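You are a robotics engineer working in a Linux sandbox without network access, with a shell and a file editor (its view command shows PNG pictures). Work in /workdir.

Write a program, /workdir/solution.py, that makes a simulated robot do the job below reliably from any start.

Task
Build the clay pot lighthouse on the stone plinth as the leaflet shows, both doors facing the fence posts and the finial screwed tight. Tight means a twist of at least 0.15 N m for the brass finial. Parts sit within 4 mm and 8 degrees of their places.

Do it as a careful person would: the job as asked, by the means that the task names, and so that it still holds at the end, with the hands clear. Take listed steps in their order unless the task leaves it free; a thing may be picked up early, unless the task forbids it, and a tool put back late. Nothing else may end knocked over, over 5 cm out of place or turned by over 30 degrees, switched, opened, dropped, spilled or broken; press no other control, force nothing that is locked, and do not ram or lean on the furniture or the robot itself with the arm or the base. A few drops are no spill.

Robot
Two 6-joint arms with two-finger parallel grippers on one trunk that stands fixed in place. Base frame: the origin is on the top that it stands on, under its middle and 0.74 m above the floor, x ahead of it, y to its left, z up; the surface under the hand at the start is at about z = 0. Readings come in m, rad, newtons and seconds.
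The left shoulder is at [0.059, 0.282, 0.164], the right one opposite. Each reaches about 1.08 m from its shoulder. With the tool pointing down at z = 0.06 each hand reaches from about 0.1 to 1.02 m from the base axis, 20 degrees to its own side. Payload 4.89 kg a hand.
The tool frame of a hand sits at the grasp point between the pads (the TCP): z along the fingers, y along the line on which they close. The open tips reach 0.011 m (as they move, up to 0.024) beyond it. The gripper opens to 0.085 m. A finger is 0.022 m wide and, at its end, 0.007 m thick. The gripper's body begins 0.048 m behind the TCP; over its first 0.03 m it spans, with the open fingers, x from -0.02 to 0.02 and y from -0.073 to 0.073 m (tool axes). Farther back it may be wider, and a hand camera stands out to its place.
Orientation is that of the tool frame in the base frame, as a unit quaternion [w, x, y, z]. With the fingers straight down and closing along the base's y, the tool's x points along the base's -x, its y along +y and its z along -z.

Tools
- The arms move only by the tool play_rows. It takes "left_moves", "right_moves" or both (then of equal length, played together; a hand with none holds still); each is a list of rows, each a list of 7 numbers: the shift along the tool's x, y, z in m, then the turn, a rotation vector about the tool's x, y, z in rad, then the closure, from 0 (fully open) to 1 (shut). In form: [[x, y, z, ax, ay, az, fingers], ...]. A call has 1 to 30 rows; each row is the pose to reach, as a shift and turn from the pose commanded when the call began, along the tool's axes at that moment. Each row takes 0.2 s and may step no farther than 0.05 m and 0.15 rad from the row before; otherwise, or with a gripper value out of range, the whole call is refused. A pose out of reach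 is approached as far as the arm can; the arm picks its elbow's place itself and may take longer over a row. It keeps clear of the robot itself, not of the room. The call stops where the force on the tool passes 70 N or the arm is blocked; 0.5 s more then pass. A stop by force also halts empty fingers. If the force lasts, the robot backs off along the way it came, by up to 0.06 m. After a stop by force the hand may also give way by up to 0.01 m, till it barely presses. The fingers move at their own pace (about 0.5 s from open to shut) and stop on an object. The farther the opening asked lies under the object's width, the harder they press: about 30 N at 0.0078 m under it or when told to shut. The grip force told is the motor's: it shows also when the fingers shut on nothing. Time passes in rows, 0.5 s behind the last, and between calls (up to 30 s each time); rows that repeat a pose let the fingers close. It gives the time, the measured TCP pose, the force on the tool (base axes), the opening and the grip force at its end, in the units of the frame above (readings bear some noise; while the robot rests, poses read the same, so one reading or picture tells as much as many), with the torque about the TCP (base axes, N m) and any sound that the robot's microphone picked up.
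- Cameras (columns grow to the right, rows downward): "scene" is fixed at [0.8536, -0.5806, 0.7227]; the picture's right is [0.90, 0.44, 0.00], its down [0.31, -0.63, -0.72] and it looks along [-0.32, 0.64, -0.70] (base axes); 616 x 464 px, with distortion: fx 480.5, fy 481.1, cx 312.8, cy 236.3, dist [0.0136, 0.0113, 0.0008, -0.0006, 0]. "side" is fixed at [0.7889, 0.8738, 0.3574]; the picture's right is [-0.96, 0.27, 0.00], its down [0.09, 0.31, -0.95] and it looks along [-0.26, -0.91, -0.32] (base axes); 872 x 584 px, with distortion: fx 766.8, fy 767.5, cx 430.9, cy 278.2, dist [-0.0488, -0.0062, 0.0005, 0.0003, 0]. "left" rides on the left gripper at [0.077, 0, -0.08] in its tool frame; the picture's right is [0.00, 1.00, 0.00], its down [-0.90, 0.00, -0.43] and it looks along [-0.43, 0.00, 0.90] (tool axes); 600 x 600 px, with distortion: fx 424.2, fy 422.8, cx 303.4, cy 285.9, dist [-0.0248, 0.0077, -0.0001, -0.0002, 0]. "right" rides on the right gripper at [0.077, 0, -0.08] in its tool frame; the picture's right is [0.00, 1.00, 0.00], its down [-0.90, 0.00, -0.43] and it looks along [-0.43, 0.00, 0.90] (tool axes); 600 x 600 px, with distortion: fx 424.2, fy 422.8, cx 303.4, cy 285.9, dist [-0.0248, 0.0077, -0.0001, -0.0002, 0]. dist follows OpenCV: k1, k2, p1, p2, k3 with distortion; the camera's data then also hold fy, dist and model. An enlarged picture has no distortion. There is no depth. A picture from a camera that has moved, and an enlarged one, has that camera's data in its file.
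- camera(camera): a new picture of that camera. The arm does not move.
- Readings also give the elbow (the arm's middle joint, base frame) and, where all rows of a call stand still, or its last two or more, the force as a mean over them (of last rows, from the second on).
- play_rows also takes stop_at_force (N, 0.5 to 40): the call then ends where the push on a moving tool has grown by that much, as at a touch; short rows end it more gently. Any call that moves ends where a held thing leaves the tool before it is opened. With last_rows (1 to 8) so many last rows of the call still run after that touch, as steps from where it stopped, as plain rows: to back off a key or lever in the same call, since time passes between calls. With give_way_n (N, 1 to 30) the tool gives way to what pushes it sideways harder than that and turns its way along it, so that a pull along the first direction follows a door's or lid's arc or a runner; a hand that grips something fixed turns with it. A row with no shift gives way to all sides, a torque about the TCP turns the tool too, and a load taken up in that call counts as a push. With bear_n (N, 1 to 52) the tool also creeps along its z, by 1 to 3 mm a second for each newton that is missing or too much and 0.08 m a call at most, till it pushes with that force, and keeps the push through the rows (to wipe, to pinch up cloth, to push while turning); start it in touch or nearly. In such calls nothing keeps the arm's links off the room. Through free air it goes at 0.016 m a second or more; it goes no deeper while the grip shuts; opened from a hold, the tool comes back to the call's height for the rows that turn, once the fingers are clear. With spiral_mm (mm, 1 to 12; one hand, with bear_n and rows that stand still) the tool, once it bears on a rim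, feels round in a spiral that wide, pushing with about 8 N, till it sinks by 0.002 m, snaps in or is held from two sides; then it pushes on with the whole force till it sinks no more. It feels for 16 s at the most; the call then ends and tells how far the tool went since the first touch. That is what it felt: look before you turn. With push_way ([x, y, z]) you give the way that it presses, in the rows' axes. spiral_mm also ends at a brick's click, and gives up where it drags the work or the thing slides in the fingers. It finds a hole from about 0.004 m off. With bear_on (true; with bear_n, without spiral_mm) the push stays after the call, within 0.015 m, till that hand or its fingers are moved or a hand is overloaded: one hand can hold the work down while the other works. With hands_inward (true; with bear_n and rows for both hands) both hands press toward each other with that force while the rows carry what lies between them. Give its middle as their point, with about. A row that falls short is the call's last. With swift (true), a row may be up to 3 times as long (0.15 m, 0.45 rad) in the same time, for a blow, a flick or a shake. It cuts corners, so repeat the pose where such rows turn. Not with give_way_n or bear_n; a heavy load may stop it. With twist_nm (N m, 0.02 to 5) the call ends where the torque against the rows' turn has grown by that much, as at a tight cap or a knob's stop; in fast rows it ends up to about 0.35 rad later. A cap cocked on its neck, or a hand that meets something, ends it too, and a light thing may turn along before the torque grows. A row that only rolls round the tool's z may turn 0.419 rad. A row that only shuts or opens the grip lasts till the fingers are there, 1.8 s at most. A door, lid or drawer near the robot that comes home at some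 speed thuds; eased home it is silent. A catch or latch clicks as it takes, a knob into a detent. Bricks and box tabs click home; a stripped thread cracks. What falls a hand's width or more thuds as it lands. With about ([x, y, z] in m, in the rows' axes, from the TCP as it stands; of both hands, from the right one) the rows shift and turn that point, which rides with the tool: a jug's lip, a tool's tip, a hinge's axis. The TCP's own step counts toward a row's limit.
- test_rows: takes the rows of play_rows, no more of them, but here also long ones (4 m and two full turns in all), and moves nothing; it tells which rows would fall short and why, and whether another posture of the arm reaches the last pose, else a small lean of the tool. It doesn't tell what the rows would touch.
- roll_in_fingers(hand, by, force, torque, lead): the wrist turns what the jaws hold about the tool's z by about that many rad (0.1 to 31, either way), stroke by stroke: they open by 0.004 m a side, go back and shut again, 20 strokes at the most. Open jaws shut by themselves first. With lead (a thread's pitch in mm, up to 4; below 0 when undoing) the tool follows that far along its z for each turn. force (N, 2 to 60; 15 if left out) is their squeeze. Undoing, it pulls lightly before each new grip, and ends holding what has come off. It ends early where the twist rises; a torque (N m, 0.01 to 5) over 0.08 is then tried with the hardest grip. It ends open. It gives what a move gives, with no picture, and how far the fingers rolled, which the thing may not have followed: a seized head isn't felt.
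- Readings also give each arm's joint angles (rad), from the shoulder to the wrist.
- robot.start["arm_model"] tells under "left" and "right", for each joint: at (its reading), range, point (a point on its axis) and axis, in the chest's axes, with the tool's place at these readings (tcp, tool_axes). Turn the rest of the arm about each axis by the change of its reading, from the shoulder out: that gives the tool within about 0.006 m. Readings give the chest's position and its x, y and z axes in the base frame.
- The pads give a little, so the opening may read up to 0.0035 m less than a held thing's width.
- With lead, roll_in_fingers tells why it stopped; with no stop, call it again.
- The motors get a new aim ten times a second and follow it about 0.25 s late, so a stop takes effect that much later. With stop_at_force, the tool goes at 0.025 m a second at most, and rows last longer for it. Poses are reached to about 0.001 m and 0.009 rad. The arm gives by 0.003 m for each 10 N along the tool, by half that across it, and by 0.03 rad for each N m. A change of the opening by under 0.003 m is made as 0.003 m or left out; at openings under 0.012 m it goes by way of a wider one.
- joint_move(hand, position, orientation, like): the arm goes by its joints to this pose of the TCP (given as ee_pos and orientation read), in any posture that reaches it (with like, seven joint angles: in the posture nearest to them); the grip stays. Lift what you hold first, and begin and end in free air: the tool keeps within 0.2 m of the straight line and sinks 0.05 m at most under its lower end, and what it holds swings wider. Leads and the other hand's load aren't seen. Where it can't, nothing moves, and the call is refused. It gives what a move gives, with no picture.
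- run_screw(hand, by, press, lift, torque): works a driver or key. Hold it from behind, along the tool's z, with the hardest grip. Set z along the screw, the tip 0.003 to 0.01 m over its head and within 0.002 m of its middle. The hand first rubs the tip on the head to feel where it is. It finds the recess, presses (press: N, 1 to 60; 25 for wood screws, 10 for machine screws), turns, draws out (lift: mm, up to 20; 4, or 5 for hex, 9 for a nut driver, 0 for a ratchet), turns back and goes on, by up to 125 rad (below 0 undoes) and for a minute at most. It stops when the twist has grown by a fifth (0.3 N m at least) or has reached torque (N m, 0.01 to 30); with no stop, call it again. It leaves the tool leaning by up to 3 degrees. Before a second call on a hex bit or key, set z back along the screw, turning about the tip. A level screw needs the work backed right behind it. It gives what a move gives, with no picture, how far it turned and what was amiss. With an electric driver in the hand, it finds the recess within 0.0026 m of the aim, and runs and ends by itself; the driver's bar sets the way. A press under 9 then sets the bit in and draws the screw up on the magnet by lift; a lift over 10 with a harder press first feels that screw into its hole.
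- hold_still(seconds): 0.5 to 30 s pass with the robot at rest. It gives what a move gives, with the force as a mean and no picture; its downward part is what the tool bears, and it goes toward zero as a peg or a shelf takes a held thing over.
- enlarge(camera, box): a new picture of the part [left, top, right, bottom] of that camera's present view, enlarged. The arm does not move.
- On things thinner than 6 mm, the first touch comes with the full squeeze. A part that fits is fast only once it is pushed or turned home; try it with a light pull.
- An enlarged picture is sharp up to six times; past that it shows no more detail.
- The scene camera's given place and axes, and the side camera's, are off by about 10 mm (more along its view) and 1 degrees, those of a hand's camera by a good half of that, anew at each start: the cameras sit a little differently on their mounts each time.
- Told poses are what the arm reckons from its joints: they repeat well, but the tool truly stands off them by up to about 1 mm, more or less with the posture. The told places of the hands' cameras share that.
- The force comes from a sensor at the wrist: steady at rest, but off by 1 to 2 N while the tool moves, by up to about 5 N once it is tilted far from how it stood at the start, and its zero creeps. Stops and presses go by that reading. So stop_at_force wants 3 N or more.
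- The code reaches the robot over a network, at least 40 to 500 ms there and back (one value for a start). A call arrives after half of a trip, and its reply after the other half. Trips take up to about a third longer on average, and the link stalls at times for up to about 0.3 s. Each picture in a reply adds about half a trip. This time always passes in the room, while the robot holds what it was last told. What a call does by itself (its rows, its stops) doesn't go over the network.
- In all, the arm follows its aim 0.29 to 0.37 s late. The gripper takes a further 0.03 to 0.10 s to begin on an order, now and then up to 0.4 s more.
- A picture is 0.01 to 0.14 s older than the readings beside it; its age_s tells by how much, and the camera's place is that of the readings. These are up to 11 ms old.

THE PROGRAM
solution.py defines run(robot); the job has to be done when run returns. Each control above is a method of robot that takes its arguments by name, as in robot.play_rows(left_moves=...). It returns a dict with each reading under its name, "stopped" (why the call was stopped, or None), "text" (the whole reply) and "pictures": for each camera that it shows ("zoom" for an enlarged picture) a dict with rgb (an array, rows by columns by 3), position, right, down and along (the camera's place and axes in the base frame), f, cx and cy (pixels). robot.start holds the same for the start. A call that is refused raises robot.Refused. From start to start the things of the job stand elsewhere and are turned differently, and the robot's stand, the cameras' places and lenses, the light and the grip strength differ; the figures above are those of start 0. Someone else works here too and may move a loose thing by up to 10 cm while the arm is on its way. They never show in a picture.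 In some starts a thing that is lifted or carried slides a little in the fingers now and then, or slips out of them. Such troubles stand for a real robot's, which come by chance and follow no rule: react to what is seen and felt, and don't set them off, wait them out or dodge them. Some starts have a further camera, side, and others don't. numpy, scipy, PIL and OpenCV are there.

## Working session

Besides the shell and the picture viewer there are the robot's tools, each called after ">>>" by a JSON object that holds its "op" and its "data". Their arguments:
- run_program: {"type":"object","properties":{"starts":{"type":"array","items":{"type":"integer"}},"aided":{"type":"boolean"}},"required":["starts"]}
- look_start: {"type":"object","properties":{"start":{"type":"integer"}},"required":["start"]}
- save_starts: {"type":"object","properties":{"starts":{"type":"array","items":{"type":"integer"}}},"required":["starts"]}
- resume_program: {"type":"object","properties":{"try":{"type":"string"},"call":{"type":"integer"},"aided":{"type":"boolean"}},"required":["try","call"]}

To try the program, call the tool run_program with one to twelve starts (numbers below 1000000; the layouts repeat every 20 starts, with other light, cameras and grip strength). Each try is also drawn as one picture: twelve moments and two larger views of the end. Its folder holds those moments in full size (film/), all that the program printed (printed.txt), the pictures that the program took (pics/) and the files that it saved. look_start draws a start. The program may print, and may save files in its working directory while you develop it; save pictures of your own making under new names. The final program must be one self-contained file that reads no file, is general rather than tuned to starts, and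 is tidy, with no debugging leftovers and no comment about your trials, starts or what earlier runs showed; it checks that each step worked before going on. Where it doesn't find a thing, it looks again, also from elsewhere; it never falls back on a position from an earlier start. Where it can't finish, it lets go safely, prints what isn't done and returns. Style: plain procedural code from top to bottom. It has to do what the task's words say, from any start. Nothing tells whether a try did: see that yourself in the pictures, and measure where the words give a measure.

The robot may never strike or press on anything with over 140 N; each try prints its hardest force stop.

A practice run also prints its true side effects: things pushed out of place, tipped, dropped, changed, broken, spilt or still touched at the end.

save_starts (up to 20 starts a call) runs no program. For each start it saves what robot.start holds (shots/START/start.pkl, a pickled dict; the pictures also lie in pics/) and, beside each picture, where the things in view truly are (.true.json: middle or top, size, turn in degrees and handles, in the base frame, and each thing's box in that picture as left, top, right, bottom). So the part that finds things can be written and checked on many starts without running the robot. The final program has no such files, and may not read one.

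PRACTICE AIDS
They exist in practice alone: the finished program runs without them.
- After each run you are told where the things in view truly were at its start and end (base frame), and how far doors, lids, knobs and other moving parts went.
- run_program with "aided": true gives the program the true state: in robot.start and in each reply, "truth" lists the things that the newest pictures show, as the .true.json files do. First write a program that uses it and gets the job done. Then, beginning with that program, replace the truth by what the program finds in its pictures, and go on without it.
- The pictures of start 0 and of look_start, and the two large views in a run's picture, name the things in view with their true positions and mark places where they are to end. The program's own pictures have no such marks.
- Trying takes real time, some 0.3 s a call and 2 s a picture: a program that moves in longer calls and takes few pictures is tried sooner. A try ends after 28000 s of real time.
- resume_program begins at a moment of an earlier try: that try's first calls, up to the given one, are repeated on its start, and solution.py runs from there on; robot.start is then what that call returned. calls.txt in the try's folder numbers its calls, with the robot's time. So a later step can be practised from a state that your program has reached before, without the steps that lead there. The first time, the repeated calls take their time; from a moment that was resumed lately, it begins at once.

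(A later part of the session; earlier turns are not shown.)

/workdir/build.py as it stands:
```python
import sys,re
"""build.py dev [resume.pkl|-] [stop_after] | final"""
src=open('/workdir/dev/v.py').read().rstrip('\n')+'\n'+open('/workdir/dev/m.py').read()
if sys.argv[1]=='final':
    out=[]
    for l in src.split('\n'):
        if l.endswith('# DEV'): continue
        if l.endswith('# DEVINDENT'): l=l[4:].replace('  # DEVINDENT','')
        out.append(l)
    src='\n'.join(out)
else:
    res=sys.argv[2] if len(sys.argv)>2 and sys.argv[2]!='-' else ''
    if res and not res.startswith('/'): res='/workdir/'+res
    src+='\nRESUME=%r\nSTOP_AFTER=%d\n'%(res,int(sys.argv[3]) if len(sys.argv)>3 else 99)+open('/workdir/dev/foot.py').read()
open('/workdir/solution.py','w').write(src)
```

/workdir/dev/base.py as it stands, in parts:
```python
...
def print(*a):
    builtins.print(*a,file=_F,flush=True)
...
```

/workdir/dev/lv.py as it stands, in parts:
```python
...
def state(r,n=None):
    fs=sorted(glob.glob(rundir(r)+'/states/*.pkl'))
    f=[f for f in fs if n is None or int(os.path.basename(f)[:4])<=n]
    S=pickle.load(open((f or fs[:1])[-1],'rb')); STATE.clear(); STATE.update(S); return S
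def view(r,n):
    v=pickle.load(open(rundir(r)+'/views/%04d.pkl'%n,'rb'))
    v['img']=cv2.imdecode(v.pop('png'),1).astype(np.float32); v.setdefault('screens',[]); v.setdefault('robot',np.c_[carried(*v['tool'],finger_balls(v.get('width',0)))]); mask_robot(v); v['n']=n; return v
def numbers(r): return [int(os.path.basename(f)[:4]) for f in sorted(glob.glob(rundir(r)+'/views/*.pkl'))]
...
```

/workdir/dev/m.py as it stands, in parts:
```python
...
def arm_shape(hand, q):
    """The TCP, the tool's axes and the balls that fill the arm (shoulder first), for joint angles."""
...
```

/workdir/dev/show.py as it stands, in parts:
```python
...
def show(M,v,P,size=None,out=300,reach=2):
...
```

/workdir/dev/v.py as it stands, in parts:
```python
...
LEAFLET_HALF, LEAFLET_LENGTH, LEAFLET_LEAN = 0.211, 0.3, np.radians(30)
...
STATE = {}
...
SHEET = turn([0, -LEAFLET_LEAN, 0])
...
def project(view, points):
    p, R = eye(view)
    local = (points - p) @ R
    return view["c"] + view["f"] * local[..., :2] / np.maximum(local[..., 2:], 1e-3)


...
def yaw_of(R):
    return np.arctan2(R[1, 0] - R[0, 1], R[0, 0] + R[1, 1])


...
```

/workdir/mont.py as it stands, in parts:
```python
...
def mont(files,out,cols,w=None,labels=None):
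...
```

```bash
cd /workdir && cat > /tmp/d.py <<'E'
from dev.lv import *
ims=[];labs=[]
r='019_start38'; S=state(r,345); pt=np.array([.351,.542,.017])
for k in [k for k in numbers(r) if 339<k<460]:
    v=view(r,k); uv=project(v,pt).astype(int)
    if (uv>20).all() and (uv<580).all() and len(ims)<8:
        ims.append(img(v).crop((uv[0]-80,uv[1]-80,uv[0]+80,uv[1]+80)).resize((300,300),Image.BICUBIC)); labs.append('%d'%k)
r='019_start44'; S=state(r,377); part=[p for p in S['loose'] if p['kind']=='lantern roof'][0]
for k in [k for k in numbers(r) if 369<k<381]:
    v=view(r,k)
    if k!=377: ims.append(show(M,v,part,size=160)); labs.append('%d'%k)
mont(ims,'/tmp/o.png',4,300,labs)
E
python3 -c "import sys; sys.path.insert(0,'/workdir'); exec(open('/tmp/d.py').read())"; grep -E "^33[5-9] " runs/019_start38/moves.txt | cut -c1-200;  grep -E "^(33[0-2]|35[6-9]) " runs/019_start44/moves.txt | cut -c1-200
```

```text
335 641.5 play_rows left 1 [532.4 559.2  28. ] F [-1.1, 0.9, -0.7] T [-0.03, -0.06, -0.07] w 0.0479 43.1 [-0.29, 0.415, 0.0, 2.243, 2.859, 2.152, -1.923] None
336 643.0 play_rows left 4 [532.4 559.9  77.6] F [-0.9, 0.3, -1.5] T [0.04, -0.07, -0.07] w 0.0479 42.6 [-0.291, 0.29, 0.0, 2.217, 2.709, 2.15, -1.925] None
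338 646.6 play_rows left 20 [573.2 366.5 288.9] F [-0.7, 0.3, -1.0] T [-0.05, -0.05, -0.03] w 0.0 35.0 [-0.012, 0.112, 0.0, 1.609, 1.625, 1.883, -1.129] stopped in row 14 (left hand): the held thing l
339 648.2 hold_still right 0 [ 270.6 -289.1  560.5] F [0.1, -0.4, -0.6] T [0.08, 0.03, 0.01] w 0.0851 0.1 [-0.014, -0.454, 0.0, 1.311, 0.852, 1.571, -1.014] None
331 642.2 play_rows left 12 [453.3 179.6 216.9] F [-0.2, 0.5, 0.4] T [-0.06, -0.05, 0.03] w 0.0 19.8 [0.253, -0.072, 0.0, 1.977, 1.913, 1.571, 0.515] stopped in row 5 (left hand): the held thing left 
332 644.0 hold_still right 0 [ 269.2 -289.3  559.4] F [1.3, 0.1, -0.2] T [0.0, 0.21, 0.01] w 0.0852 0.1 [-0.017, -0.461, 0.0, 1.318, 0.855, 1.569, -1.016] None
356 687.2 play_rows left 4 [416.  275.8  83.6] F [-0.3, 0.8, -0.2] T [-0.11, -0.06, 0.02] w 0.0408 25.9 [0.031, -0.072, 0.0, 2.374, 2.299, 1.576, 0.298] None
358 691.1 play_rows left 14 [446.8  34.3 268.7] F [0.4, 0.6, 0.3] T [-0.1, 0.06, 0.02] w 0.0 21.2 [0.536, 0.108, 0.0, 1.656, 1.759, 1.569, 0.82] stopped in row 14 (left hand): the held thing left the 
359 692.9 hold_still right 0 [ 269.3 -289.3  559.4] F [1.0, 0.3, -0.1] T [-0.03, 0.16, 0.01] w 0.0852 0.1 [-0.017, -0.461, 0.0, 1.318, 0.855, 1.569, -1.016] None
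```

View /tmp/o.png

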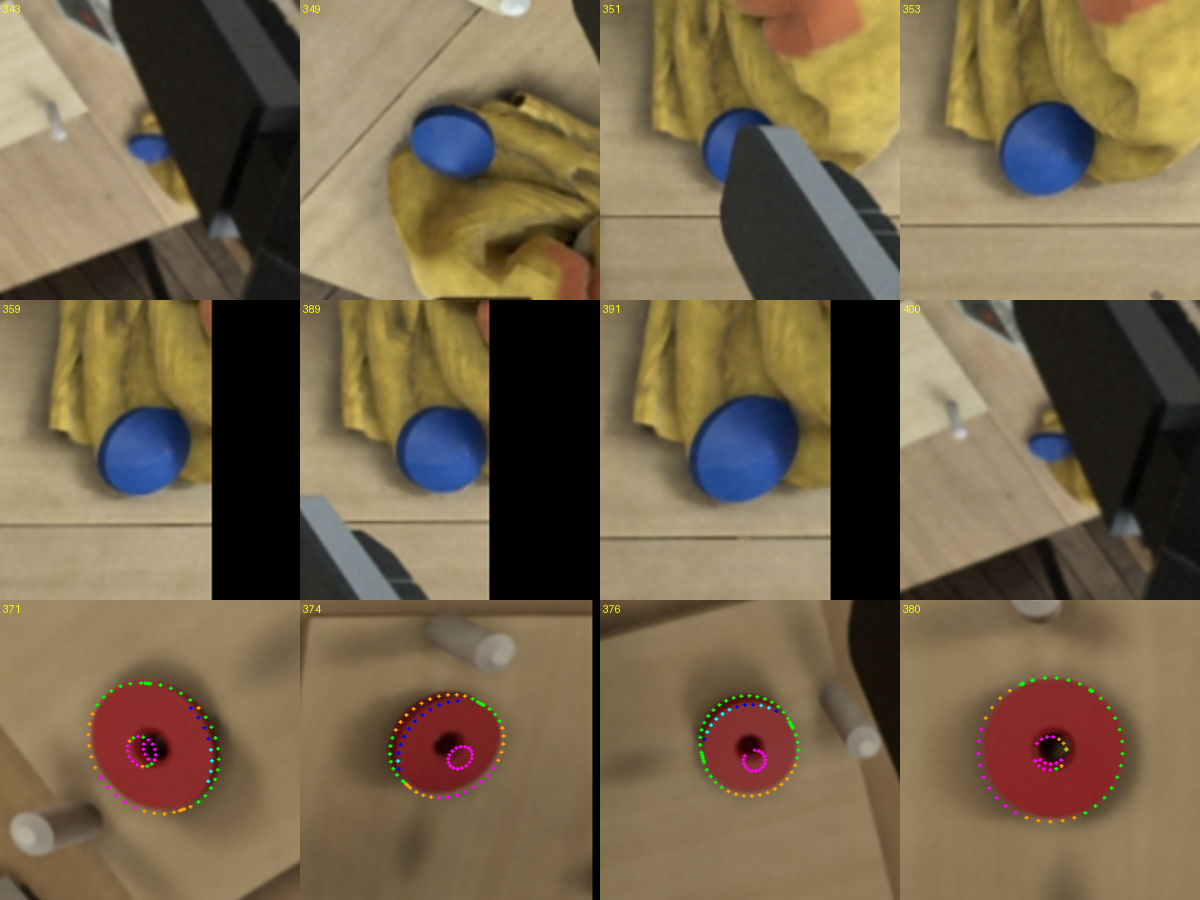

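```bash
cd /workdir && cat > /tmp/g.py <<'E'
from dev.lv import *
import re
for r in sorted(glob.glob('runs/01[789]_*')):
    r=r[5:]; S=state(r); rows=[]
    for l in open('runs/%s/moves.txt'%r):
        w=l.split(); 
        if w[2]!='play_rows': continue
        q=np.delete(np.array(eval(re.findall(r'\[[^\]]*\]',l)[3])),2); hand=w[3]
        p,R,arm=arm_shape(hand,q)
        local = (arm[0] - STATE["leaflet"]["p"]) @ STATE["leaflet"]["R"] @ SHEET
        beyond = local - np.clip(local, [0, -LEAFLET_HALF, 0], [0, LEAFLET_HALF, LEAFLET_LENGTH])
        g=np.linalg.norm(beyond,axis=-1)-arm[1]; k=g.argmin()
        rows.append((g.min()*1000,int(w[0]),hand,q[:2],k,beyond[k]*1000,'blocked' in l))
    rows.sort(key=lambda x:x[0])
    print(r,STATE['leaflet']['p'][:2]*1000,'%.0f'%np.degrees(yaw_of(STATE['leaflet']['R'])),'%.2f'%STATE['leaflet']['score'],'min gap %.0f'%rows[0][0],rows[0][1:3],rows[0][3].round(2).tolist(),rows[0][5])
    if r.endswith('59'):
        for x in rows[:12]: print('    %.0f'%x[0],x[1:3],x[3].round(2).tolist(),x[4:])
E
python3 -c "import sys; sys.path.insert(0,'/workdir'); exec(open('/tmp/g.py').read())"
```

```text
017_start10 [295.  114.2] -4 0.39 min gap -7 (447, 'left') [-0.06, 0.41] [-33.1   0.   28.5]
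017_start3 [335.    0.7] 2 0.50 min gap 16 (378, 'right') [0.67, 0.98] [-20.4   0.   64.2]
017_start4 [330.   -6.5] 0 0.48 min gap 17 (166, 'right') [-0.03, 0.83] [-10.3 -67.2   5.4]
017_start7 [335.   88.4] 4 0.49 min gap -14 (454, 'left') [-0.59, 0.36] [-14.1  33.9   0. ]
018_start22 [325.   28.5] 0 0.43 min gap 12 (364, 'right') [0.53, 0.9] [ -5.6 -28.7  56.3]
018_start25 [350.  -16.3] 2 0.44 min gap 21 (74, 'right') [0.42, 0.85] [-15.2   0.   70.5]
018_start26 [330.   22.9] -4 0.43 min gap 15 (399, 'right') [0.52, 0.88] [  7.3 -38.3  52.7]
018_start28 [320.  31.] -4 0.46 min gap 5 (522, 'left') [-0.14, 0.57] [-17.   39.5  36.6]
018_start29 [350.  -11.8] 0 0.42 min gap 19 (96, 'right') [0.39, 0.83] [-4.8 -5.9 69.5]
018_start31 [330.    9.8] 6 0.54 min gap 20 (74, 'left') [0.05, 0.97] [ 8.  70.7  0. ]
018_start32 [320.   23.5] 0 0.50 min gap 16 (370, 'left') [-0.21, 0.57] [-18.4  63.6  10.1]
018_start39 [325.   63.2] -2 0.42 min gap 14 (446, 'left') [0.26, 0.68] [-28.9   0.   58.2]
019_start20 [335.   58.8] 2 0.51 min gap 6 (368, 'left') [-0.21, 0.38] [-35.3  31.3  31.2]
019_start21 [320.   -4.3] -8 0.55 min gap 15 (146, 'right') [0.21, 0.98] [ 30.6 -58.8   0. ]
019_start33 [330.   59.4] -4 0.43 min gap 15 (435, 'left') [-0.2, 0.4] [-30.2  11.4  57.6]
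019_start34 [330.   -2.2] -2 0.42 min gap 17 (125, 'right') [0.28, 0.75] [-18.1 -48.9  43.2]
019_start35 [325.  107.1] -4 0.48 min gap 1 (370, 'left') [-0.3, 0.34] [-38.6   0.   34.9]
019_start36 [325. -20.] -2 0.53 min gap 16 (212, 'right') [-0.1, 0.74] [  7.6 -66.7   5.6]
019_start37 [325.   35.7] 4 0.46 min gap 8 (334, 'left') [0.08, 0.57] [-17.   42.7  37. ]
019_start38 [345.   99.5] -2 0.40 min gap 7 (332, 'left') [-0.29, 0.42] [-24.4   0.   52.8]
019_start44 [330.   -6.6] 0 0.54 min gap 17 (201, 'right') [-0.02, 0.84] [-10.8 -66.6   5.3]
019_start47 [335.   86.7] 4 0.41 min gap -8 (479, 'left') [-0.7, 0.27] [-8.5 42.2  0. ]
019_start48 [320.   31.2] -4 0.47 min gap 6 (500, 'left') [-0.14, 0.57] [-17.1  39.4  37. ]
019_start59 [325.   62.9] -2 0.43 min gap -43 (473, 'left') [0.07, 0.92] [6.  0.  4.9]
    -43 (473, 'left') [0.07, 0.92] (np.int64(10), array([6. , 0. , 4.9]), True)
    -43 (464, 'left') [0.07, 0.92] (np.int64(10), array([6.2, 0. , 4.7]), True)
    -43 (467, 'left') [0.07, 0.92] (np.int64(10), array([6.2, 0. , 4.7]), True)
    -43 (470, 'left') [0.07, 0.92] (np.int64(10), array([5.9, 0. , 5.5]), True)
    -42 (461, 'left') [0.07, 0.9] (np.int64(10), array([5.8, 0. , 7.4]), True)
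    -36 (458, 'left') [0.07, 0.86] (np.int64(10), array([ 4.7,  0. , 14.1]), True)
    -28 (455, 'left') [0.07, 0.81] (np.int64(10), array([ 2.9,  0. , 22.8]), True)
    -19 (452, 'left') [0.07, 0.76] (np.int64(10), array([ 0.7,  0. , 31.6]), True)
    16 (376, 'left') [0.09, 0.54] (np.int64(9), array([-40.6,   0. ,  53.3]), False)
    16 (375, 'left') [0.09, 0.54] (np.int64(9), array([-40.8,   0. ,  53.6]), False)
    16 (373, 'left') [0.08, 0.53] (np.int64(9), array([-40.7,   0. ,  53.7]), False)
    16 (441, 'left') [0.27, 0.67] (np.int64(10), array([-30.4,   0. ,  60.3]), False)
```

```bash
cd /workdir && ls runs/019_start59/film | head -20; sed -n '452,453p' runs/019_start59/calls.txt | cut -c1-600; cat exp.sh; cat runs/019_start59/printed.txt | head -5
```

```text
00_0s.png
01_26s.png
02_72s.png
03_106s.png
04_169s.png
05_248s.png
06_310s.png
07_434s.png
08_545s.png
09_766s.png
10_1051s.png
11_1115s.png
452 1041.3 s play_rows
453 1041.6 s camera
#!/bin/bash
# exp.sh state.pkl  < body
python3 build.py dev $1
cat >> solution.py <<'F'

def _run(robot):
    STATE.update(robot=robot, reply=robot.start)
    resumed()
    experiment()
F
cat >> solution.py
The finial took a twist of 0.25 N m.
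Trouble: the arm was stopped on its way
Trouble: the arm was stopped on its way
Trouble: the arm was stopped on its way
Trouble: the arm was stopped on its way
```

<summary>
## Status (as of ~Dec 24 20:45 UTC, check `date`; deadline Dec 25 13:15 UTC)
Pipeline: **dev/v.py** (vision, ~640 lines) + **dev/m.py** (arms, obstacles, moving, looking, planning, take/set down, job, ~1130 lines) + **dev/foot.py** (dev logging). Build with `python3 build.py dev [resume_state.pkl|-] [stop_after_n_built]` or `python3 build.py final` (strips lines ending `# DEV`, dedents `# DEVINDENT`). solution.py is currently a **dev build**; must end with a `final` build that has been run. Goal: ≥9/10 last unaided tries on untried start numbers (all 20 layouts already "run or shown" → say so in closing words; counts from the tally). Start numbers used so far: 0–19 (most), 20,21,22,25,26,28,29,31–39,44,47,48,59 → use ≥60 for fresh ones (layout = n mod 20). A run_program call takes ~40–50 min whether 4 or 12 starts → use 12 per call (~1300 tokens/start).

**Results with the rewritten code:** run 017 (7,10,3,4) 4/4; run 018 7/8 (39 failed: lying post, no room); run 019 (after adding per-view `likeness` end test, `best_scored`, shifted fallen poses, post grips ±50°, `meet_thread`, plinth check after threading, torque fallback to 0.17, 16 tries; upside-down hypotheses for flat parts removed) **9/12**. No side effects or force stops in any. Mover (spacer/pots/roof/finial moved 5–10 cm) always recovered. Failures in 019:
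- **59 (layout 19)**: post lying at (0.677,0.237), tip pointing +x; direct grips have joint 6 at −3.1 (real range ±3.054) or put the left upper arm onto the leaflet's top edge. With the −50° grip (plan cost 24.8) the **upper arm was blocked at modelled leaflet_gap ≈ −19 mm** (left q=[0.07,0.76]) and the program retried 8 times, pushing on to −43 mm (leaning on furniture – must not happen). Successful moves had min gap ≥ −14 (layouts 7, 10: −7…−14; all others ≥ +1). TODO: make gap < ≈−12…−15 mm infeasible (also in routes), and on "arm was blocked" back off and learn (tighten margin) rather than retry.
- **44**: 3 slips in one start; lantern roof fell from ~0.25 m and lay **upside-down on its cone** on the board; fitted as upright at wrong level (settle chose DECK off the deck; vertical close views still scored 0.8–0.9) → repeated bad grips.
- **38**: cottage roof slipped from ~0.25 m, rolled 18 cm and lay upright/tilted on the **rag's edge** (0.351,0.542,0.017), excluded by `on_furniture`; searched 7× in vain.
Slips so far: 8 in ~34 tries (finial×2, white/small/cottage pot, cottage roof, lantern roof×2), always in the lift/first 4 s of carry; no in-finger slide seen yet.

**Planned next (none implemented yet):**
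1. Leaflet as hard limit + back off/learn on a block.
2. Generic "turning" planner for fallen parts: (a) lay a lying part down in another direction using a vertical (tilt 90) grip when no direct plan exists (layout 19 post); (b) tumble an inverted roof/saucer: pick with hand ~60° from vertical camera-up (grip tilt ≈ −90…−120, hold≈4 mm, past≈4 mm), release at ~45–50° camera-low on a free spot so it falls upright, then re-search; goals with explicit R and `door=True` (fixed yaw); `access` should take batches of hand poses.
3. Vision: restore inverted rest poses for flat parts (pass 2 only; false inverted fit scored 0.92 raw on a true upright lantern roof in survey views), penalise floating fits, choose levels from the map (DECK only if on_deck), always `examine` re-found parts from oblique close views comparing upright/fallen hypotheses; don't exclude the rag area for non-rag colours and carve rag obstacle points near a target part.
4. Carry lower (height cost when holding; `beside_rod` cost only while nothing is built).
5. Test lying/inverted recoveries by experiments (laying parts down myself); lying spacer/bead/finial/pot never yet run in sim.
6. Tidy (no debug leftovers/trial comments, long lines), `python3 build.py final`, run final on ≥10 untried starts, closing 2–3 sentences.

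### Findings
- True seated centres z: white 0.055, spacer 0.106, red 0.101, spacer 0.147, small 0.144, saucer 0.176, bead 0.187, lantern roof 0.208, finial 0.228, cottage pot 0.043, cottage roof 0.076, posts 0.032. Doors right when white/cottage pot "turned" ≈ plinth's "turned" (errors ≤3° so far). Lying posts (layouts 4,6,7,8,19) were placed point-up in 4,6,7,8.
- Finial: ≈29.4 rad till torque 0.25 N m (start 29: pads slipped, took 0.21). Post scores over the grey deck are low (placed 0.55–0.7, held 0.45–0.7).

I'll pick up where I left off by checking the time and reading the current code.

```bash
cd /workdir; ls; cat build.py; cat ed.py; cat exp.sh; wc -l dev/*.py; cat dev/v.py
```

```text
build.py
dev
ed.py
exp.sh
mont.py
pics
runs
shots
solution.py
start0
tru.py
import sys,re
"""build.py dev [resume.pkl|-] [stop_after] | final"""
src=open('/workdir/dev/v.py').read().rstrip('\n')+'\n'+open('/workdir/dev/m.py').read()
if sys.argv[1]=='final':
    out=[]
    for l in src.split('\n'):
        if l.endswith('# DEV'): continue
        if l.endswith('# DEVINDENT'): l=l[4:].replace('  # DEVINDENT','')
        out.append(l)
    src='\n'.join(out)
else:
    res=sys.argv[2] if len(sys.argv)>2 and sys.argv[2]!='-' else ''
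    if res and not res.startswith('/'): res='/workdir/'+res
    src+='\nRESUME=%r\nSTOP_AFTER=%d\n'%(res,int(sys.argv[3]) if len(sys.argv)>3 else 99)+open('/workdir/dev/foot.py').read()
open('/workdir/solution.py','w').write(src)
class Ed:
    def __init__(s,f): s.f='/workdir/dev/'+f; s.s=open(s.f).read()
    def __call__(s,a,b):
        assert s.s.count(a)==1,(s.s.count(a),a); s.s=s.s.replace(a,b); open(s.f,'w').write(s.s)
    def fn(s,name,new):
        import re
        i=s.s.index('\ndef %s('%name)+1; m=re.search(r'\n\n\n(?=\S)',s.s[i:]); j=i+m.start() if m else len(s.s)-1
        s.s=s.s[:i]+new.strip('\n')+s.s[j:]; open(s.f,'w').write(s.s)
m=Ed('m.py'); v=Ed('v.py')
#!/bin/bash
# exp.sh state.pkl  < body
python3 build.py dev $1
cat >> solution.py <<'F'

def _run(robot):
    STATE.update(robot=robot, reply=robot.start)
    resumed()
    experiment()
F
cat >> solution.py
    59 dev/base.py
    99 dev/c1.py
    26 dev/chroma.py
    57 dev/fitprof.py
    42 dev/foot.py
    17 dev/lv.py
  1134 dev/m.py
   814 dev/m_old.py
    12 dev/show.py
    43 dev/t_cal.py
    38 dev/t_det.py
    18 dev/t_door.py
    12 dev/t_ik.py
    14 dev/t_leaf.py
    10 dev/t_leaf2.py
    25 dev/t_plan.py
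    21 dev/t_why.py
   637 dev/v.py
   607 dev/v_old.py
    56 dev/vis0.py
  3741 total
"""Builds the clay pot lighthouse on its plinth, in the order of the leaflet."""
import functools

import cv2
import numpy as np
from scipy.optimize import least_squares
from scipy.spatial import cKDTree
from scipy.spatial.transform import Rotation

# ---------------------------------------------------------------- the kit

RED, YELLOW, BLUE, WHITE, BLACK, CANE, STONE, HOLE, STEEL, PLAIN = range(10)
UP = np.array([0.0, 0.0, 1.0])


def lathe(paint, *corners):
    """A turned part from its corners (radius mm, height mm, paint of the face that follows)."""
    corners = np.array(corners, float)
    profile = corners[:, :2] / 1000
    return dict(paint=paint, profile=profile, faces=corners[:-1, 2].astype(int),
                radius=profile[:, 0].max(), height=profile[:, 1].max())


def pot(body, rim, r_rim, h_rim, r_low, r_top, height):
    ceiling = height - 4.6
    return lathe(body, (5.1, ceiling, HOLE), (r_top - 3, ceiling, HOLE), (r_rim - 4, 0, rim),
                 (r_rim, 0, rim), (r_rim - 0.5, h_rim, rim), (r_low, h_rim + 2.2, body),
                 (r_top, height, body), (5.1, height, HOLE), (5.1, ceiling, HOLE))


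def tube(paint, radius, height):
    return lathe(paint, (4.9, 0, paint), (radius, 0, paint), (radius, height - 0.3, paint),
                 (4.9, height, HOLE), (4.9, 0, HOLE))


KINDS = {
    "white pot": pot(WHITE, RED, 38, 12.3, 35.7, 22.7, 66),
    "red pot": pot(RED, WHITE, 33, 10.5, 30.5, 19.6, 55),
    "small pot": pot(WHITE, RED, 29, 9.8, 26.6, 17.0, 51),
    "cottage pot": pot(YELLOW, YELLOW, 26, 8.3, 23.9, 15.1, 42),
    "spacer": tube(CANE, 10.5, 36),
    "bead": tube(YELLOW, 13.9, 26),
    "saucer": lathe(BLACK, (4.9, 0, BLACK), (27.2, 0, BLACK), (27.2, 13.7, BLACK), (23.4, 13.7, BLACK),
                    (23.4, 4.7, BLACK), (4.9, 4.7, PLAIN), (4.9, 0, PLAIN)),
    "lantern roof": lathe(RED, (6, 0, RED), (21, 0, RED), (21, 8, RED), (4.7, 16, HOLE), (4.7, 2, HOLE)),
    "cottage roof": lathe(BLUE, (0, 0, BLUE), (23.8, 0, BLUE), (23.8, 7.9, BLUE), (0, 24.2, BLUE)),
    "finial": lathe(YELLOW, (0, 0, YELLOW), (12, 0, YELLOW), (12, 12.7, YELLOW), (8.5, 13, YELLOW),
                    (8.5, 18, YELLOW), (4, 22.5, YELLOW), (0, 24, YELLOW)),
    "post": lathe(WHITE, (0, 0, WHITE), (5.7, 0, WHITE), (7, 1.3, WHITE), (7, 40, WHITE), (3, 44, WHITE),
                  (0, 44, WHITE)),
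    "rod": lathe(STEEL, (4, 22, STEEL), (4, 223, STEEL), (3.2, 224, STEEL), (0, 224, STEEL)),
    "dowel": lathe(CANE, (4, 22, CANE), (4, 73, CANE), (2, 75, CANE), (0, 75, CANE)),
}
ORDER = ["white pot", "spacer", "red pot", "spacer", "small pot", "saucer", "bead", "lantern roof", "finial",
         "cottage pot", "cottage roof", "post", "post", "post", "post"]

# The plinth's own x runs from the rod toward the fence.
DECK = 0.022
ROD, DOWEL = np.array([-0.025, 0.04, 0.0]), np.array([-0.028, -0.055, 0.0])
PLINTH_HALF = np.array([0.075, 0.1])
HOLES = np.array([[0.054, across, DECK] for across in (-0.075, -0.025, 0.025, 0.075)])
HOLE_RADIUS, HOLE_DEPTH = 0.0073, 0.012

BOARD_HALF, BOARD_TOP = np.array([0.135, 0.1]), 0.009
LEAFLET_HALF, LEAFLET_LENGTH, LEAFLET_LEAN = 0.211, 0.3, np.radians(30)

CAMERA_PLACE = np.array([0.077, 0, -0.08])
CAMERA_AXES = np.array([[0, -0.9028, -0.43], [1, 0, 0], [0, -0.43, 0.9028]])
OPEN = 0.085

STATE = {}

# ---------------------------------------------------------------- geometry


def unit(v):
    return v / np.maximum(np.linalg.norm(v, axis=-1, keepdims=True), 1e-12)


def turn(rotvec):
    return Rotation.from_rotvec(rotvec).as_matrix()


def turn_z(angle):
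    return turn([0, 0, angle])


def rotvec(R):
    return Rotation.from_matrix(R).as_rotvec()


def ramp(x, middle, half):
    """0 to 1 as x goes from middle - half to middle + half."""
    return np.clip(0.5 + (x - middle) / (2 * half), 0, 1)


def grid(x0, x1, y0, y1, step, z):
    x, y = np.meshgrid(np.arange(x0, x1, step), np.arange(y0, y1, step))
    return np.dstack([x, y, np.full_like(x, z)])


SHEET = turn([0, -LEAFLET_LEAN, 0])


def centre(part):
    return part["p"] + part["R"][:, 2] * KINDS[part["kind"]]["height"] / 2


def cast(profile, origin, rays):
    """Distance to the first face of a turned part along each ray, and that face (-1 for none)."""
    r0, z0 = profile[:-1].T
    dr, dz = np.diff(profile, axis=0).T
    dz = np.where(abs(dz) < 1e-5, 1e-5, dz)
    e, g = r0 + dr / dz * (origin[2] - z0), dr / dz * rays[:, 2:]
    a = (rays[:, :2] ** 2).sum(1)[:, None] - g * g
    b = (rays[:, :2] @ origin[:2])[:, None] - e * g
    c = origin[:2] @ origin[:2] - e * e
    with np.errstate(all="ignore"):
        t = (-b + np.array([-1, 1])[:, None, None] * np.sqrt(b * b - a * c)) / a
        along = (origin[2] + t * rays[:, 2:] - z0) / dz
        t = np.where((along >= 0) & (along <= 1) & (t > 0), t, np.inf).min(0)
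    return t.min(1), np.where(np.isfinite(t.min(1)), t.argmin(1), -1)


def tip_reach(width):
    """How far the finger tips stand beyond the TCP at this opening."""
    return np.sqrt(0.0575 ** 2 - (width / 2 - 0.0055) ** 2) - 0.033


def chain(start, end, count):
    return np.linspace(np.array(start, float), np.array(end, float), count)


def carried(p, R, balls):
    """The middles and radii of balls that ride on a frame."""
    return p[..., None, :] + balls[:, :3] @ np.swapaxes(R, -1, -2), balls[:, 3]


def finger_balls(width):
    """Balls (x, y, z, radius; tool frame) that fill the fingers and their linkages."""
    y, tip = width / 2, tip_reach(width)
    knuckle, swing = tip - 0.0445, 0.68 - 9.4 * width
    crank = (0.0306 + 0.0317 * np.cos(swing), -0.0835 + 0.0317 * np.sin(swing))
    balls = [chain((x, y + 0.004, tip - 0.004, 0.0046), (x, y + 0.004, tip - 0.034, 0.0046), 6)
             for x in (-0.007, 0, 0.007)]
    for x in (-0.006, 0.006):
        balls.append(chain((x, y + 0.009, knuckle + 0.02, 0.006), (x, y + 0.02, knuckle - 0.004, 0.011), 4))
        balls.append(chain((x, y + 0.024, knuckle - 0.012, 0.01), (x, *crank, 0.011), 4))
    for x in (-0.012, 0, 0.012):
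        balls.append(chain((x, y + 0.008, knuckle, 0.008), (x, 0.013, -0.0775, 0.008), 6))
    balls = np.vstack(balls)
    return np.vstack([balls, balls * [1, -1, 1, 1]])


# ---------------------------------------------------------------- pictures


def make_view(picture, hand, tcp, width, other_arm, screens):
    """A picture without distortion, with the camera's place and what may stand before it."""
    rgb, f = picture["rgb"], picture["f"]
    if "dist" in picture:
        lens = np.array([[f, 0, picture["cx"]], [0, picture["fy"], picture["cy"]], [0, 0, 1]])
        ideal = np.array([[f, 0, picture["cx"]], [0, f, picture["cy"]], [0, 0, 1]])
        rgb = cv2.undistort(rgb, lens, np.array(picture["dist"], float), None, ideal)
    axes = Rotation.from_matrix(np.c_[picture["right"], picture["down"], picture["along"]]).as_matrix()
    tool = Rotation.from_matrix(axes @ CAMERA_AXES.T).as_matrix()
    balls = np.vstack([np.c_[carried(tcp, tool, finger_balls(width))], other_arm])
    view = dict(hand=hand, img=cv2.GaussianBlur(rgb.astype(np.float32), (0, 0), 0.7), f=f,
                c=np.array([picture["cx"], picture["cy"]]), p=tcp + tool @ CAMERA_PLACE, R=axes,
                tool=(tcp, tool), robot=balls, screens=screens)
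    mask_robot(view)
    return view


def mask_robot(view):
    view["free"] = np.zeros(view["img"].shape[:2], np.uint8)
    view["free"][6:-6, 6:-6] = 1
    p, R = eye(view)
    middles, radii = view["robot"][:, :3], view["robot"][:, 3]
    for uv, depth, radius in zip(project(view, middles), (middles - p) @ R[:, 2], radii):
        if depth > 2 * radius:
            cv2.circle(view["free"], tuple(int(c) for c in uv), int(1.15 * view["f"] * radius / depth), 0, -1)


def eye(view):
    """The camera's place and axes, corrected for how it sits on its mount."""
    mount = STATE["mount"][view["hand"]]
    return view["p"] + view["R"] @ mount[3:], view["R"] @ turn(mount[:3])


def project(view, points):
    p, R = eye(view)
    local = (points - p) @ R
    return view["c"] + view["f"] * local[..., :2] / np.maximum(local[..., 2:], 1e-3)


def lookup(image, uv, how=cv2.INTER_LINEAR):
    uv = np.asarray(uv, np.float32)
    return cv2.remap(image, uv, None, how) if uv.ndim == 3 else cv2.remap(image, uv[None], None, how)[0]


def in_view(view, uv):
    return lookup(view["free"], uv, cv2.INTER_NEAREST) > 0


def hues(colours):
    """Redness, yellowness and lightness, all logarithmic."""
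    logs = np.log(np.maximum(colours, 0) + 6)
    return np.stack([logs[..., 0] - logs[..., 1], logs[..., 1] - logs[..., 2],
                     np.maximum(logs[..., 0], logs[..., 2])], -1)


def wood_colour(views):
    bench = grid(0.36, 0.68, -0.4, 0.5, 0.005, 0)
    seen = [lookup(v["img"], project(v, bench))[in_view(v, project(v, bench))] for v in views]
    return np.median(hues(np.vstack(seen)), axis=0)


def paints(view, colours):
    """How much each colour looks like each paint, judged against the bench's wood."""
    a, b, light = np.moveaxis(hues(colours) - STATE["wood"][view["hand"]].astype(np.float32), -1, 0)
    red, blue = ramp(a, 0.45, 0.3), ramp(-a - b, 0.85, 0.25)
    grey = ramp(-a - b, 0.2, 0.17) * (1 - blue)
    return np.stack([red, ramp(b, 0.5, 0.3) * (1 - red), blue, grey * ramp(light, -0.65, 0.25),
                     ramp(-a - b, -0.05, 0.3) * (1 - blue) * ramp(light, -0.5, -0.7),
                     ramp(b, 0.09, 0.08) * ramp(b, 0.8, -0.15) * (1 - red),
                     grey * ramp(light, -1.0, 0.4), 2 * ramp(light, -0.8, -1.1), 0 * a + 1, 0 * a], -1)


def hidden(view, points):
    """Which points the view's screening parts hide or nearly hide."""
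    place, behind = eye(view)[0], np.zeros(len(points), bool)
    for part in view["screens"]:
        profile, origin = KINDS[part["kind"]]["profile"], (place - part["p"]) @ part["R"]
        rays = (points - place) @ part["R"]
        behind |= cast(profile + [0.0007, 0], origin, unit(rays))[0] < np.linalg.norm(rays, axis=1) - 0.003
    return behind


def find_edges(view, points, tangents, sides, reach, trust=0.0):
    """Looks across each modelled edge for a step between the paints on its two sides.

    A strong step between other colours counts by the share trust.
    Gives the step's offset in pixels, how clear it is (-1 where hidden), and the offset's
    derivative by the point's place."""
    p, R = eye(view)
    uv = project(view, points)
    along = unit(project(view, points + 1e-4 * tangents) - uv)
    across = along[:, ::-1] * [-1, 1]
    steps = np.arange(-int(2 * reach) - 4, int(2 * reach) + 5) / 2
    line = uv[:, None] + steps[:, None] * across[:, None]
    colours = sum(lookup(view["img"], line + k * along[:, None], cv2.INTER_CUBIC) for k in (-1, 0, 1)) / 3
    slope = np.linalg.norm(colours[:, 2:] - colours[:, :-2], axis=2)
    before, here, after = slope[:, 2:-4], slope[:, 3:-3], slope[:, 4:-2]
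    rows, steps = np.arange(len(uv)), steps[4:-4]
    likeness = paints(view, colours)
    first, second = likeness[rows, :, sides[:, 0]], likeness[rows, :, sides[:, 1]]
    change = first[:, :-8] - first[:, 8:] + second[:, 8:] - second[:, :-8]
    agree = np.where(sides[:, :1] == sides[:, 1:], 0.6 * np.minimum(first[:, :-8], first[:, 8:]),
                     np.clip(change / 0.3, 0, 1))
    agree = np.maximum(agree, trust * ramp(here, 5, 2.5) * np.where(sides[:, :1] == sides[:, 1:], 0.6, 1))
    merit = agree * np.sqrt(here) * ((here >= before) & (here > after)) * np.exp(-(steps / reach) ** 2)
    k = merit.argmax(1)
    a, b, c = before[rows, k], here[rows, k], after[rows, k]
    offset = steps[k] + np.clip(0.25 * (a - c) / np.minimum(a - 2 * b + c, -1e-6), -0.5, 0.5)
    clear = np.where(in_view(view, uv) & ~hidden(view, points), agree[rows, k] * ramp(b, 3, 2) * (merit[rows, k] > 0), -1)
    local = (points - p) @ R
    pull = view["f"] / local[:, 2:] * np.c_[across, -(across * local[:, :2]).sum(1) / local[:, 2]]
    return offset, clear, pull @ R.T


def edge_weights(offset, clear, reach):
    return 2 * np.sqrt(np.maximum(clear, 0) / (1 + (offset / (0.3 * reach)) ** 2))


# ---------------------------------------------------------------- the parts


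def outline(view, part):
    """The edges that a camera sees of a turned part: points, tangents, paints on either side."""
    kind = KINDS[part["kind"]]
    profile = kind["profile"]
    origin = (eye(view)[0] - part["p"]) @ part["R"]
    pixel = np.linalg.norm(origin) / view["f"]
    points, tangents = [], []
    for r, z in np.unique(profile[profile[:, 0] > 0], axis=0):
        angle = np.linspace(0, 2 * np.pi, int(12 + 1200 * r), endpoint=False)
        points.append(np.c_[r * np.cos(angle), r * np.sin(angle), z + 0 * angle])
        tangents.append(np.c_[-np.sin(angle), np.cos(angle), 0 * angle])
    for (r0, z0), (r1, z1) in zip(profile, profile[1:]):
        if z1 - z0 > 0.003:
            cosine = (r0 + (r1 - r0) / (z1 - z0) * (origin[2] - z0)) / max(np.hypot(*origin[:2]), 1e-6)
            for sign in (-1, 1) if abs(cosine) < 0.98 else ():
                angle = np.arctan2(origin[1], origin[0]) + sign * np.arccos(cosine)
                ends = np.array([[r * np.cos(angle), r * np.sin(angle), z] for r, z in ((r0, z0), (r1, z1))])
< truncated lines 364-407 >
...es[:, 1]
            if (clear[border] >= 0).mean() > (0.2 if trust else 0.5):
                shares.append((clear * (abs(offset) < 0.6 * pixels))[border & (clear >= 0)].mean())
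        if not shares:
            return dict(part, score=0.0, views=0)
        best = sorted(shares)[(len(shares) - 1) // 3:]
        step = np.linalg.lstsq(np.vstack(rows), np.concatenate(wanted), rcond=None)[0]
        R = turn(step[:3]) @ part["R"]
        part.update(R=R, p=middle + step[3:] - R[:, 2] * half, score=float(np.mean(best)), views=len(shares))
    return part


def ties(tilt, level, height):
    return np.diag(1 / np.array([tilt, tilt, tilt, level, level, height]))


def paint_map(views, points):
    """The paints seen at these points, as the mean over the views, and the number of views."""
    total, count = 0, 0
    for view in views:
        uv = project(view, points)
        seen = in_view(view, uv)[..., None].astype(np.float32)
        total, count = total + paints(view, lookup(view["img"], uv)) * seen, count + seen
    return total / np.maximum(count, 1), count[..., 0]


def spots(layers, kind, most):
    """Places where a patch of the part's paint and size shows."""
    found = []
    for height, points, likeness in layers:
        if height < kind["height"] + 0.006:
            size = 0.55 * kind["radius"] / (points[0, 1, 0] - points[0, 0, 0])
            paint = likeness[..., kind["paint"]] - (likeness[..., YELLOW] if kind["paint"] == CANE else 0)
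            blob = cv2.GaussianBlur(paint, (0, 0), size) - cv2.GaussianBlur(paint, (0, 0), 2 * size)
            peak = (blob == cv2.dilate(blob, np.ones((7, 7)))) & (blob > 0.08)
            found += zip(blob[peak], points[peak])
    chosen = []
    for strength, point in sorted(found, key=lambda pair: -pair[0]):
        if len(chosen) < most and all(np.hypot(*(point - other)[:2]) > kind["radius"] + 0.005 for other in chosen):
            chosen.append(point)
    return chosen


def lean(part):
    return np.arccos(np.clip(part["R"][2, 2], -1, 1))


def yaw_of(R):
    return np.arctan2(R[1, 0] - R[0, 1], R[0, 0] + R[1, 1])


def posed(kind, middle, R):
    return dict(kind=kind, R=R, p=np.asarray(middle) - R[:, 2] * KINDS[kind]["height"] / 2)


def rest_poses(kind, fallen):
    """Axes and centre of a part that stands on a point, or else lies on its side across it."""
    radius, height = KINDS[kind]["radius"], KINDS[kind]["height"]
    if not fallen:
        return [(np.eye(3), height / 2 * UP)]
    slope = 0.27 if "pot" in kind else 0.0
    return [(turn_z(a) @ turn([0, np.pi / 2 + slope, 0]), turn_z(a) @ [shift, 0, radius - slope * height / 2])
            for a in np.arange(12) * np.pi / 6 for shift in ((0, 0.3 * height) if height > 3 * radius else (0,))]


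def best_scored(fits):
    return max(fits, key=lambda fit: fit["score"])


def best_fit(views, kind, point, fallen):
    """The best pose of such a part about this point, standing or else fallen over."""
    wide, narrow = (0.012, 0.008, 0.005), (0.004, 0.003, 0.002, 0.002)
    ground = np.r_[point[:2], DECK if on_deck(point) else BOARD_TOP / 2]
    tries = [fit_part(views, posed(kind, ground + middle, R), ties(0.1, 0.01, 0.003), wide)
             for R, middle in rest_poses(kind, fallen)]
    tries = sorted(tries, key=lambda part: -part["score"])[:3]
    best = best_scored(fit_part(views, part, ties(0.1, 0.01, 0.003), narrow) for part in tries)
    return dict(best, score=best["score"] - 0.1 * fallen)


def apart(one, other):
    room = KINDS[one["kind"]]["radius"] + KINDS[other["kind"]]["radius"]
    return np.linalg.norm(centre(one) - centre(other)) > 0.85 * room


def find_parts(views, wanted, known, area):
    """Finds parts of the wanted kinds (a list) within an area, apart from the known ones."""
    layers = []
    for height in (0.008, 0.02, 0.035):
        points = grid(*area, 0.002, height)
        points[on_deck(points), 2] += DECK
        layers.append((height, points, paint_map(views, points)[0]))
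    kinds = sorted(set(wanted), key=lambda kind: -KINDS[kind]["radius"])
    places = {kind: [point for point in spots(layers, KINDS[kind], 40) if not on_furniture(point)]
              for kind in kinds}
    found, doubtful = [], []

    def missing(kind):
        return wanted.count(kind) - sum(part["kind"] == kind for part in found)

    def accept(part, least):
        if part["score"] > least and missing(part["kind"]) and all(apart(part, other) for other in known + found):
            found.append(part)

    for fallen in (False, True):
        for kind in kinds:
            topples = KINDS[kind]["height"] > 1.2 * KINDS[kind]["radius"]
            tries = topples * (missing(kind) + 5) if fallen else missing(kind) + 8
            for point in places[kind]:
                if tries and missing(kind) and all(
                        np.hypot(*(point - centre(part))[:2]) > KINDS[part["kind"]]["radius"] + 0.004
                        for part in known + found):
                    tries -= 1
                    part = best_fit(views, kind, point, fallen)
                    if topples and not fallen and 0.48 < part["score"] < 0.8:
                        part = best_scored([part, best_fit(views, kind, point, True)])
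                    if part["views"] > 1:
                        doubtful.append(part)
                        accept(part, 0.72)
    for part in sorted(doubtful, key=lambda part: -part["score"]):
        accept(part, 0.52)
    return found


def find_door(views, pot):
    """The door's bearing in the pot's own axes and True, or else the least seen bearing and False."""
    (r0, z0), (r1, z1) = KINDS[pot["kind"]]["profile"][5:7]
    bearing = np.radians(np.arange(360))
    rise = np.r_[np.linspace(0.14, 0.38, 5), np.linspace(0.65, 0.85, 5)][:, None]
    outward = np.c_[np.cos(bearing), np.sin(bearing), 0 * bearing]
    wall = outward * (r0 + rise * (r1 - r0))[..., None] + UP * (z0 + rise * (z1 - z0))[..., None]
    wall, normals = pot["p"] + wall @ pot["R"].T, unit(outward + 0.26 * UP) @ pot["R"].T
    dark, sight = np.zeros(360), np.full(360, 1e-4)
    for view in views:
        uv, toward = project(view, wall), eye(view)[0] - wall[0]
        red = lookup(view["img"], uv)[..., 0] + 1
        facing = np.clip((unit(toward) * normals).sum(1) - 0.1, 0, 1)
        weight = in_view(view, uv).all(0) * (facing ** 2 * 0.4 / np.linalg.norm(toward, axis=1)) ** 2
        dark += weight * ramp(np.median(red[:5], axis=0) / np.median(red[5:], axis=0), 0.65, -0.25)
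        sight += weight
    away = abs((np.arange(360)[:, None] - np.arange(360) + 180) % 360 - 180)
    match = (ramp(away, 17, -3) / 34 - ramp(away, 17, 3) * (away < 32) / 28) @ (dark / sight)
    if match.max() > 0.45:
        return bearing[match.argmax()], True
    return bearing[((away < 25) @ np.sqrt(sight)).argmin()], False


# ---------------------------------------------------------------- the plinth and the bench


def match_rectangle(points, level, half, band, yaws, dots=None):
    """Where a rectangle best stands out from its surroundings in a top view: score, middle, yaw."""
    step, size = points[0, 1, 0] - points[0, 0, 0], np.hypot(*half) + band
    size = np.ceil(size / step) * step
    patch = grid(-size, size + step / 2, -size, size + step / 2, step, DECK)
    best = (-np.inf,)
    for yaw in yaws:
        local = patch @ turn_z(yaw)
        out = (abs(local[..., :2]) - half).max(-1)
        inner, outer = (out < 0) & (out > -band), (out > 0) & (out < band)
        score = cv2.filter2D(level, -1, inner / inner.sum() - outer / outer.sum(), borderType=0)
        if dots is not None:
            holes = np.linalg.norm(local[:, :, None] - HOLES, axis=-1).min(-1) < 0.004
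            score += cv2.filter2D(dots, -1, holes / holes.sum(), borderType=0)
        k = np.unravel_index(score.argmax(), score.shape)
        best = max(best, (float(score[k]), tuple(points[k]), yaw))
    return best[0], np.array(best[1]), best[2]


def spot_plinth(view, yaws=np.radians(np.arange(0, 360, 4))):
    """The grey slab with its row of four holes, roughly, in one view."""
    points = grid(0.15, 0.85, -0.4, 0.5, 0.003, DECK)
    uv = project(view, points)
    colours, seen = lookup(view["img"], uv), in_view(view, uv)
    light = hues(colours)[..., 2]
    dark = np.clip(cv2.medianBlur((light * 40).astype(np.uint8), 13) / 40 - light, 0, 0.6)
    dark = cv2.dilate(cv2.GaussianBlur(dark * seen, (0, 0), 1.2), np.ones((3, 3)))
    grey = (paints(view, colours)[..., STONE] - 0.5) * seen
    return match_rectangle(points, grey.astype(float), PLINTH_HALF, 0.02, yaws, dark)


def plinth_outline(view, plinth):
    corners = np.c_[np.array([[1, 1], [-1, 1], [-1, -1], [1, -1], [1, 1]]) * PLINTH_HALF, np.full(5, DECK)]
    angle = np.arange(16) * np.pi / 8
    ring = np.c_[np.cos(angle), np.sin(angle), 0 * angle]
    points = [np.linspace(a, b, 32)[1:-1] for a, b in zip(corners, corners[1:])]
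    tangents = [np.tile(unit(b - a), (30, 1)) for a, b in zip(corners, corners[1:])]
    points = np.vstack(points + [hole + HOLE_RADIUS * ring for hole in HOLES])
    tangents = np.vstack(tangents + [np.cross(ring, UP)] * 4)
    sides = np.array([[STONE, PLAIN]] * 120 + [[STONE, HOLE]] * 64)
    pieces = [(plinth["p"] + points @ plinth["R"].T, tangents @ plinth["R"].T, sides)]
    pieces += [outline(view, peg) for peg in pegs(plinth)]
    return [np.vstack(piece) for piece in zip(*pieces)]


def pegs(plinth):
    return [dict(kind=kind, p=plinth["p"] + plinth["R"] @ place, R=plinth["R"])
            for kind, place in (("rod", ROD), ("dowel", DOWEL))]


def fit_plinth(views, plinth, reaches, with_mount=False):
    """Moves the plinth, and if asked the camera on its mount, till the edges agree in all views."""
    hand = views[0]["hand"]
    give = np.array([0.012] * 3 + [0.008] * 3) if with_mount else np.full(6, 1e-7)
    for reach in reaches:
        rows = [np.diag(np.r_[1 / give, 300, 300, 30])]
        wanted, shares = [np.r_[-with_mount * STATE["mount"][hand] / give, 0, 0, 0]], []
        for view in views:
            p, R = eye(view)
            points, tangents, sides = plinth_outline(view, plinth)
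            offset, clear, pull = find_edges(view, points, tangents, sides, reach)
            weight = edge_weights(offset, clear, reach)
            rows.append(np.c_[-np.cross(points - p, pull) @ R, -pull @ R, pull[:, :2],
                              np.cross(points - plinth["p"], pull)[:, 2]] * weight[:, None])
            wanted.append(offset * weight)
            shares.append((clear * (abs(offset) < 0.6 * reach))[(clear >= 0) & (sides[:, 0] == STONE)])
        step = np.linalg.lstsq(np.vstack(rows), np.concatenate(wanted), rcond=None)[0]
        STATE["mount"][hand] = STATE["mount"][hand] + step[:6]
        shares = np.concatenate(shares)
        plinth = dict(p=plinth["p"] + [*step[6:8], 0], R=turn_z(step[8]) @ plinth["R"],
                      score=float(shares.sum() / max(len(shares), 40)))
    return plinth


def calibrate(views):
    """Learns how a hand's camera sits on its mount from its views of the plinth; gives the plinth."""
    hand = views[0]["hand"]
    sightings = [(view, *spot_plinth(view)) for view in views]
    sightings = [(view, score, project(view, middle), middle, yaw) for view, score, middle, yaw in sightings
                 if score > 0.85]
    if len(sightings) < 3:
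        return dict(score=0.0)

    def misses(x):
        STATE["mount"][hand] = x[:6]
        pixels = [project(view, np.r_[x[6:], DECK]) - uv for view, _, uv, _, _ in sightings]
        return np.r_[np.concatenate(pixels) / 3, x[:3] / 0.012, x[3:6] / 0.008]

    middle, yaw = max(sightings, key=lambda sighting: sighting[1])[3:]
    x = least_squares(misses, np.r_[np.zeros(6), middle[:2]], loss="soft_l1", x_scale=0.01).x
    STATE["mount"][hand] = x[:6]
    plinth = dict(p=np.r_[x[6:], 0], R=turn_z(yaw))
    for reaches in ((14, 10, 7), (5, 4, 3, 2, 2)):
        for view in views:
            mask_robot(view)
        plinth = fit_plinth(views, plinth, reaches, with_mount=True)
    return plinth


def map_bench(views, plinth):
    """Finds the leaflet's stand, the boards, the rag and the bare wood."""
    points = grid(0.1, 0.85, -0.6, 0.75, 0.003, 0.006)
    likeness, count = paint_map(views, points)
    shades = []
    for view in views:
        uv = project(view, points)
        shade = hues(lookup(view["img"], uv)) - STATE["wood"][view["hand"]]
        shades.append(np.where(in_view(view, uv)[..., None], shade, np.nan))
    shade = np.nan_to_num(np.ma.median(np.ma.masked_invalid(shades), axis=0).filled(-2.0))
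    wood = (abs(shade[..., 0]) < 0.13) & (abs(shade[..., 1]) < 0.13) & (shade[..., 2] > -0.55)
    light = np.where(wood, np.clip(shade[..., 2], -0.25, 0.5), -0.05)
    boards = []
    for _ in range(2):
        score, middle, yaw = match_rectangle(points, light, BOARD_HALF, 0.008, np.radians(np.arange(-12, 13)))
        boards.append(dict(p=middle, R=turn_z(yaw), half=BOARD_HALF, top=BOARD_TOP, score=score))
        light[(abs((points - middle) @ turn_z(yaw))[..., :2] < BOARD_HALF + 0.012).all(-1)] = 0
    rag = cv2.morphologyEx((likeness[..., [RED, YELLOW, CANE]].sum(-1) > 0.6).astype(np.uint8), cv2.MORPH_OPEN,
                           cv2.getStructuringElement(cv2.MORPH_ELLIPSE, (27, 27)))
    rag = points[::2, ::2][cv2.dilate(rag, np.ones((5, 5)))[::2, ::2] > 0]
    STATE.update(boards=boards, rag=rag, bench=points, bare=wood, leaflet=find_leaflet(views, plinth))


def find_leaflet(views, plinth):
    """The middle of the stand's lower front edge: pale paper behind it, wood before and beside it."""
    def sheet(across, up):
        return np.array([[-u * np.sin(LEAFLET_LEAN), a, u * np.cos(LEAFLET_LEAN)] for a in across for u in up])

    span, rise = np.linspace(-0.2, 0.2, 15), np.linspace(0.012, 0.1, 8)
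    inside = np.vstack([sheet(span, (0.009, 0.014)), sheet((-0.207, -0.203, 0.203, 0.207), rise)])
    outside = np.vstack([sheet(span, (0.003, -0.002)), sheet((-0.222, -0.217, 0.217, 0.222), rise)])
    best = dict(score=-np.inf)
    places = grid(0.2, 0.45, plinth["p"][1] - 0.12, plinth["p"][1] + 0.12, 0.005, 0).reshape(-1, 1, 3)
    for yaw in np.radians(np.arange(-16, 17, 2)):
        score = sum(sign * paint_map(views, places + probe @ turn_z(yaw).T)[0][..., STONE].mean(1)
                    for sign, probe in ((1, inside), (-1, outside)))
        if score.max() > best["score"]:
            best = dict(score=score.max(), p=places[score.argmax(), 0], R=turn_z(yaw))
    return best


def on_deck(points):
    plinth = STATE["plinth"]["right"]
    return (abs((points - plinth["p"]) @ plinth["R"])[..., :2] < PLINTH_HALF).all(-1)


def on_furniture(point):
    local = (point - STATE["leaflet"]["p"]) @ STATE["leaflet"]["R"]
    return (local[0] < 0 and abs(local[1]) < LEAFLET_HALF) or (
        len(STATE["rag"]) > 0 and np.hypot(*(STATE["rag"] - point)[:, :2].T).min() < 0.005)
```

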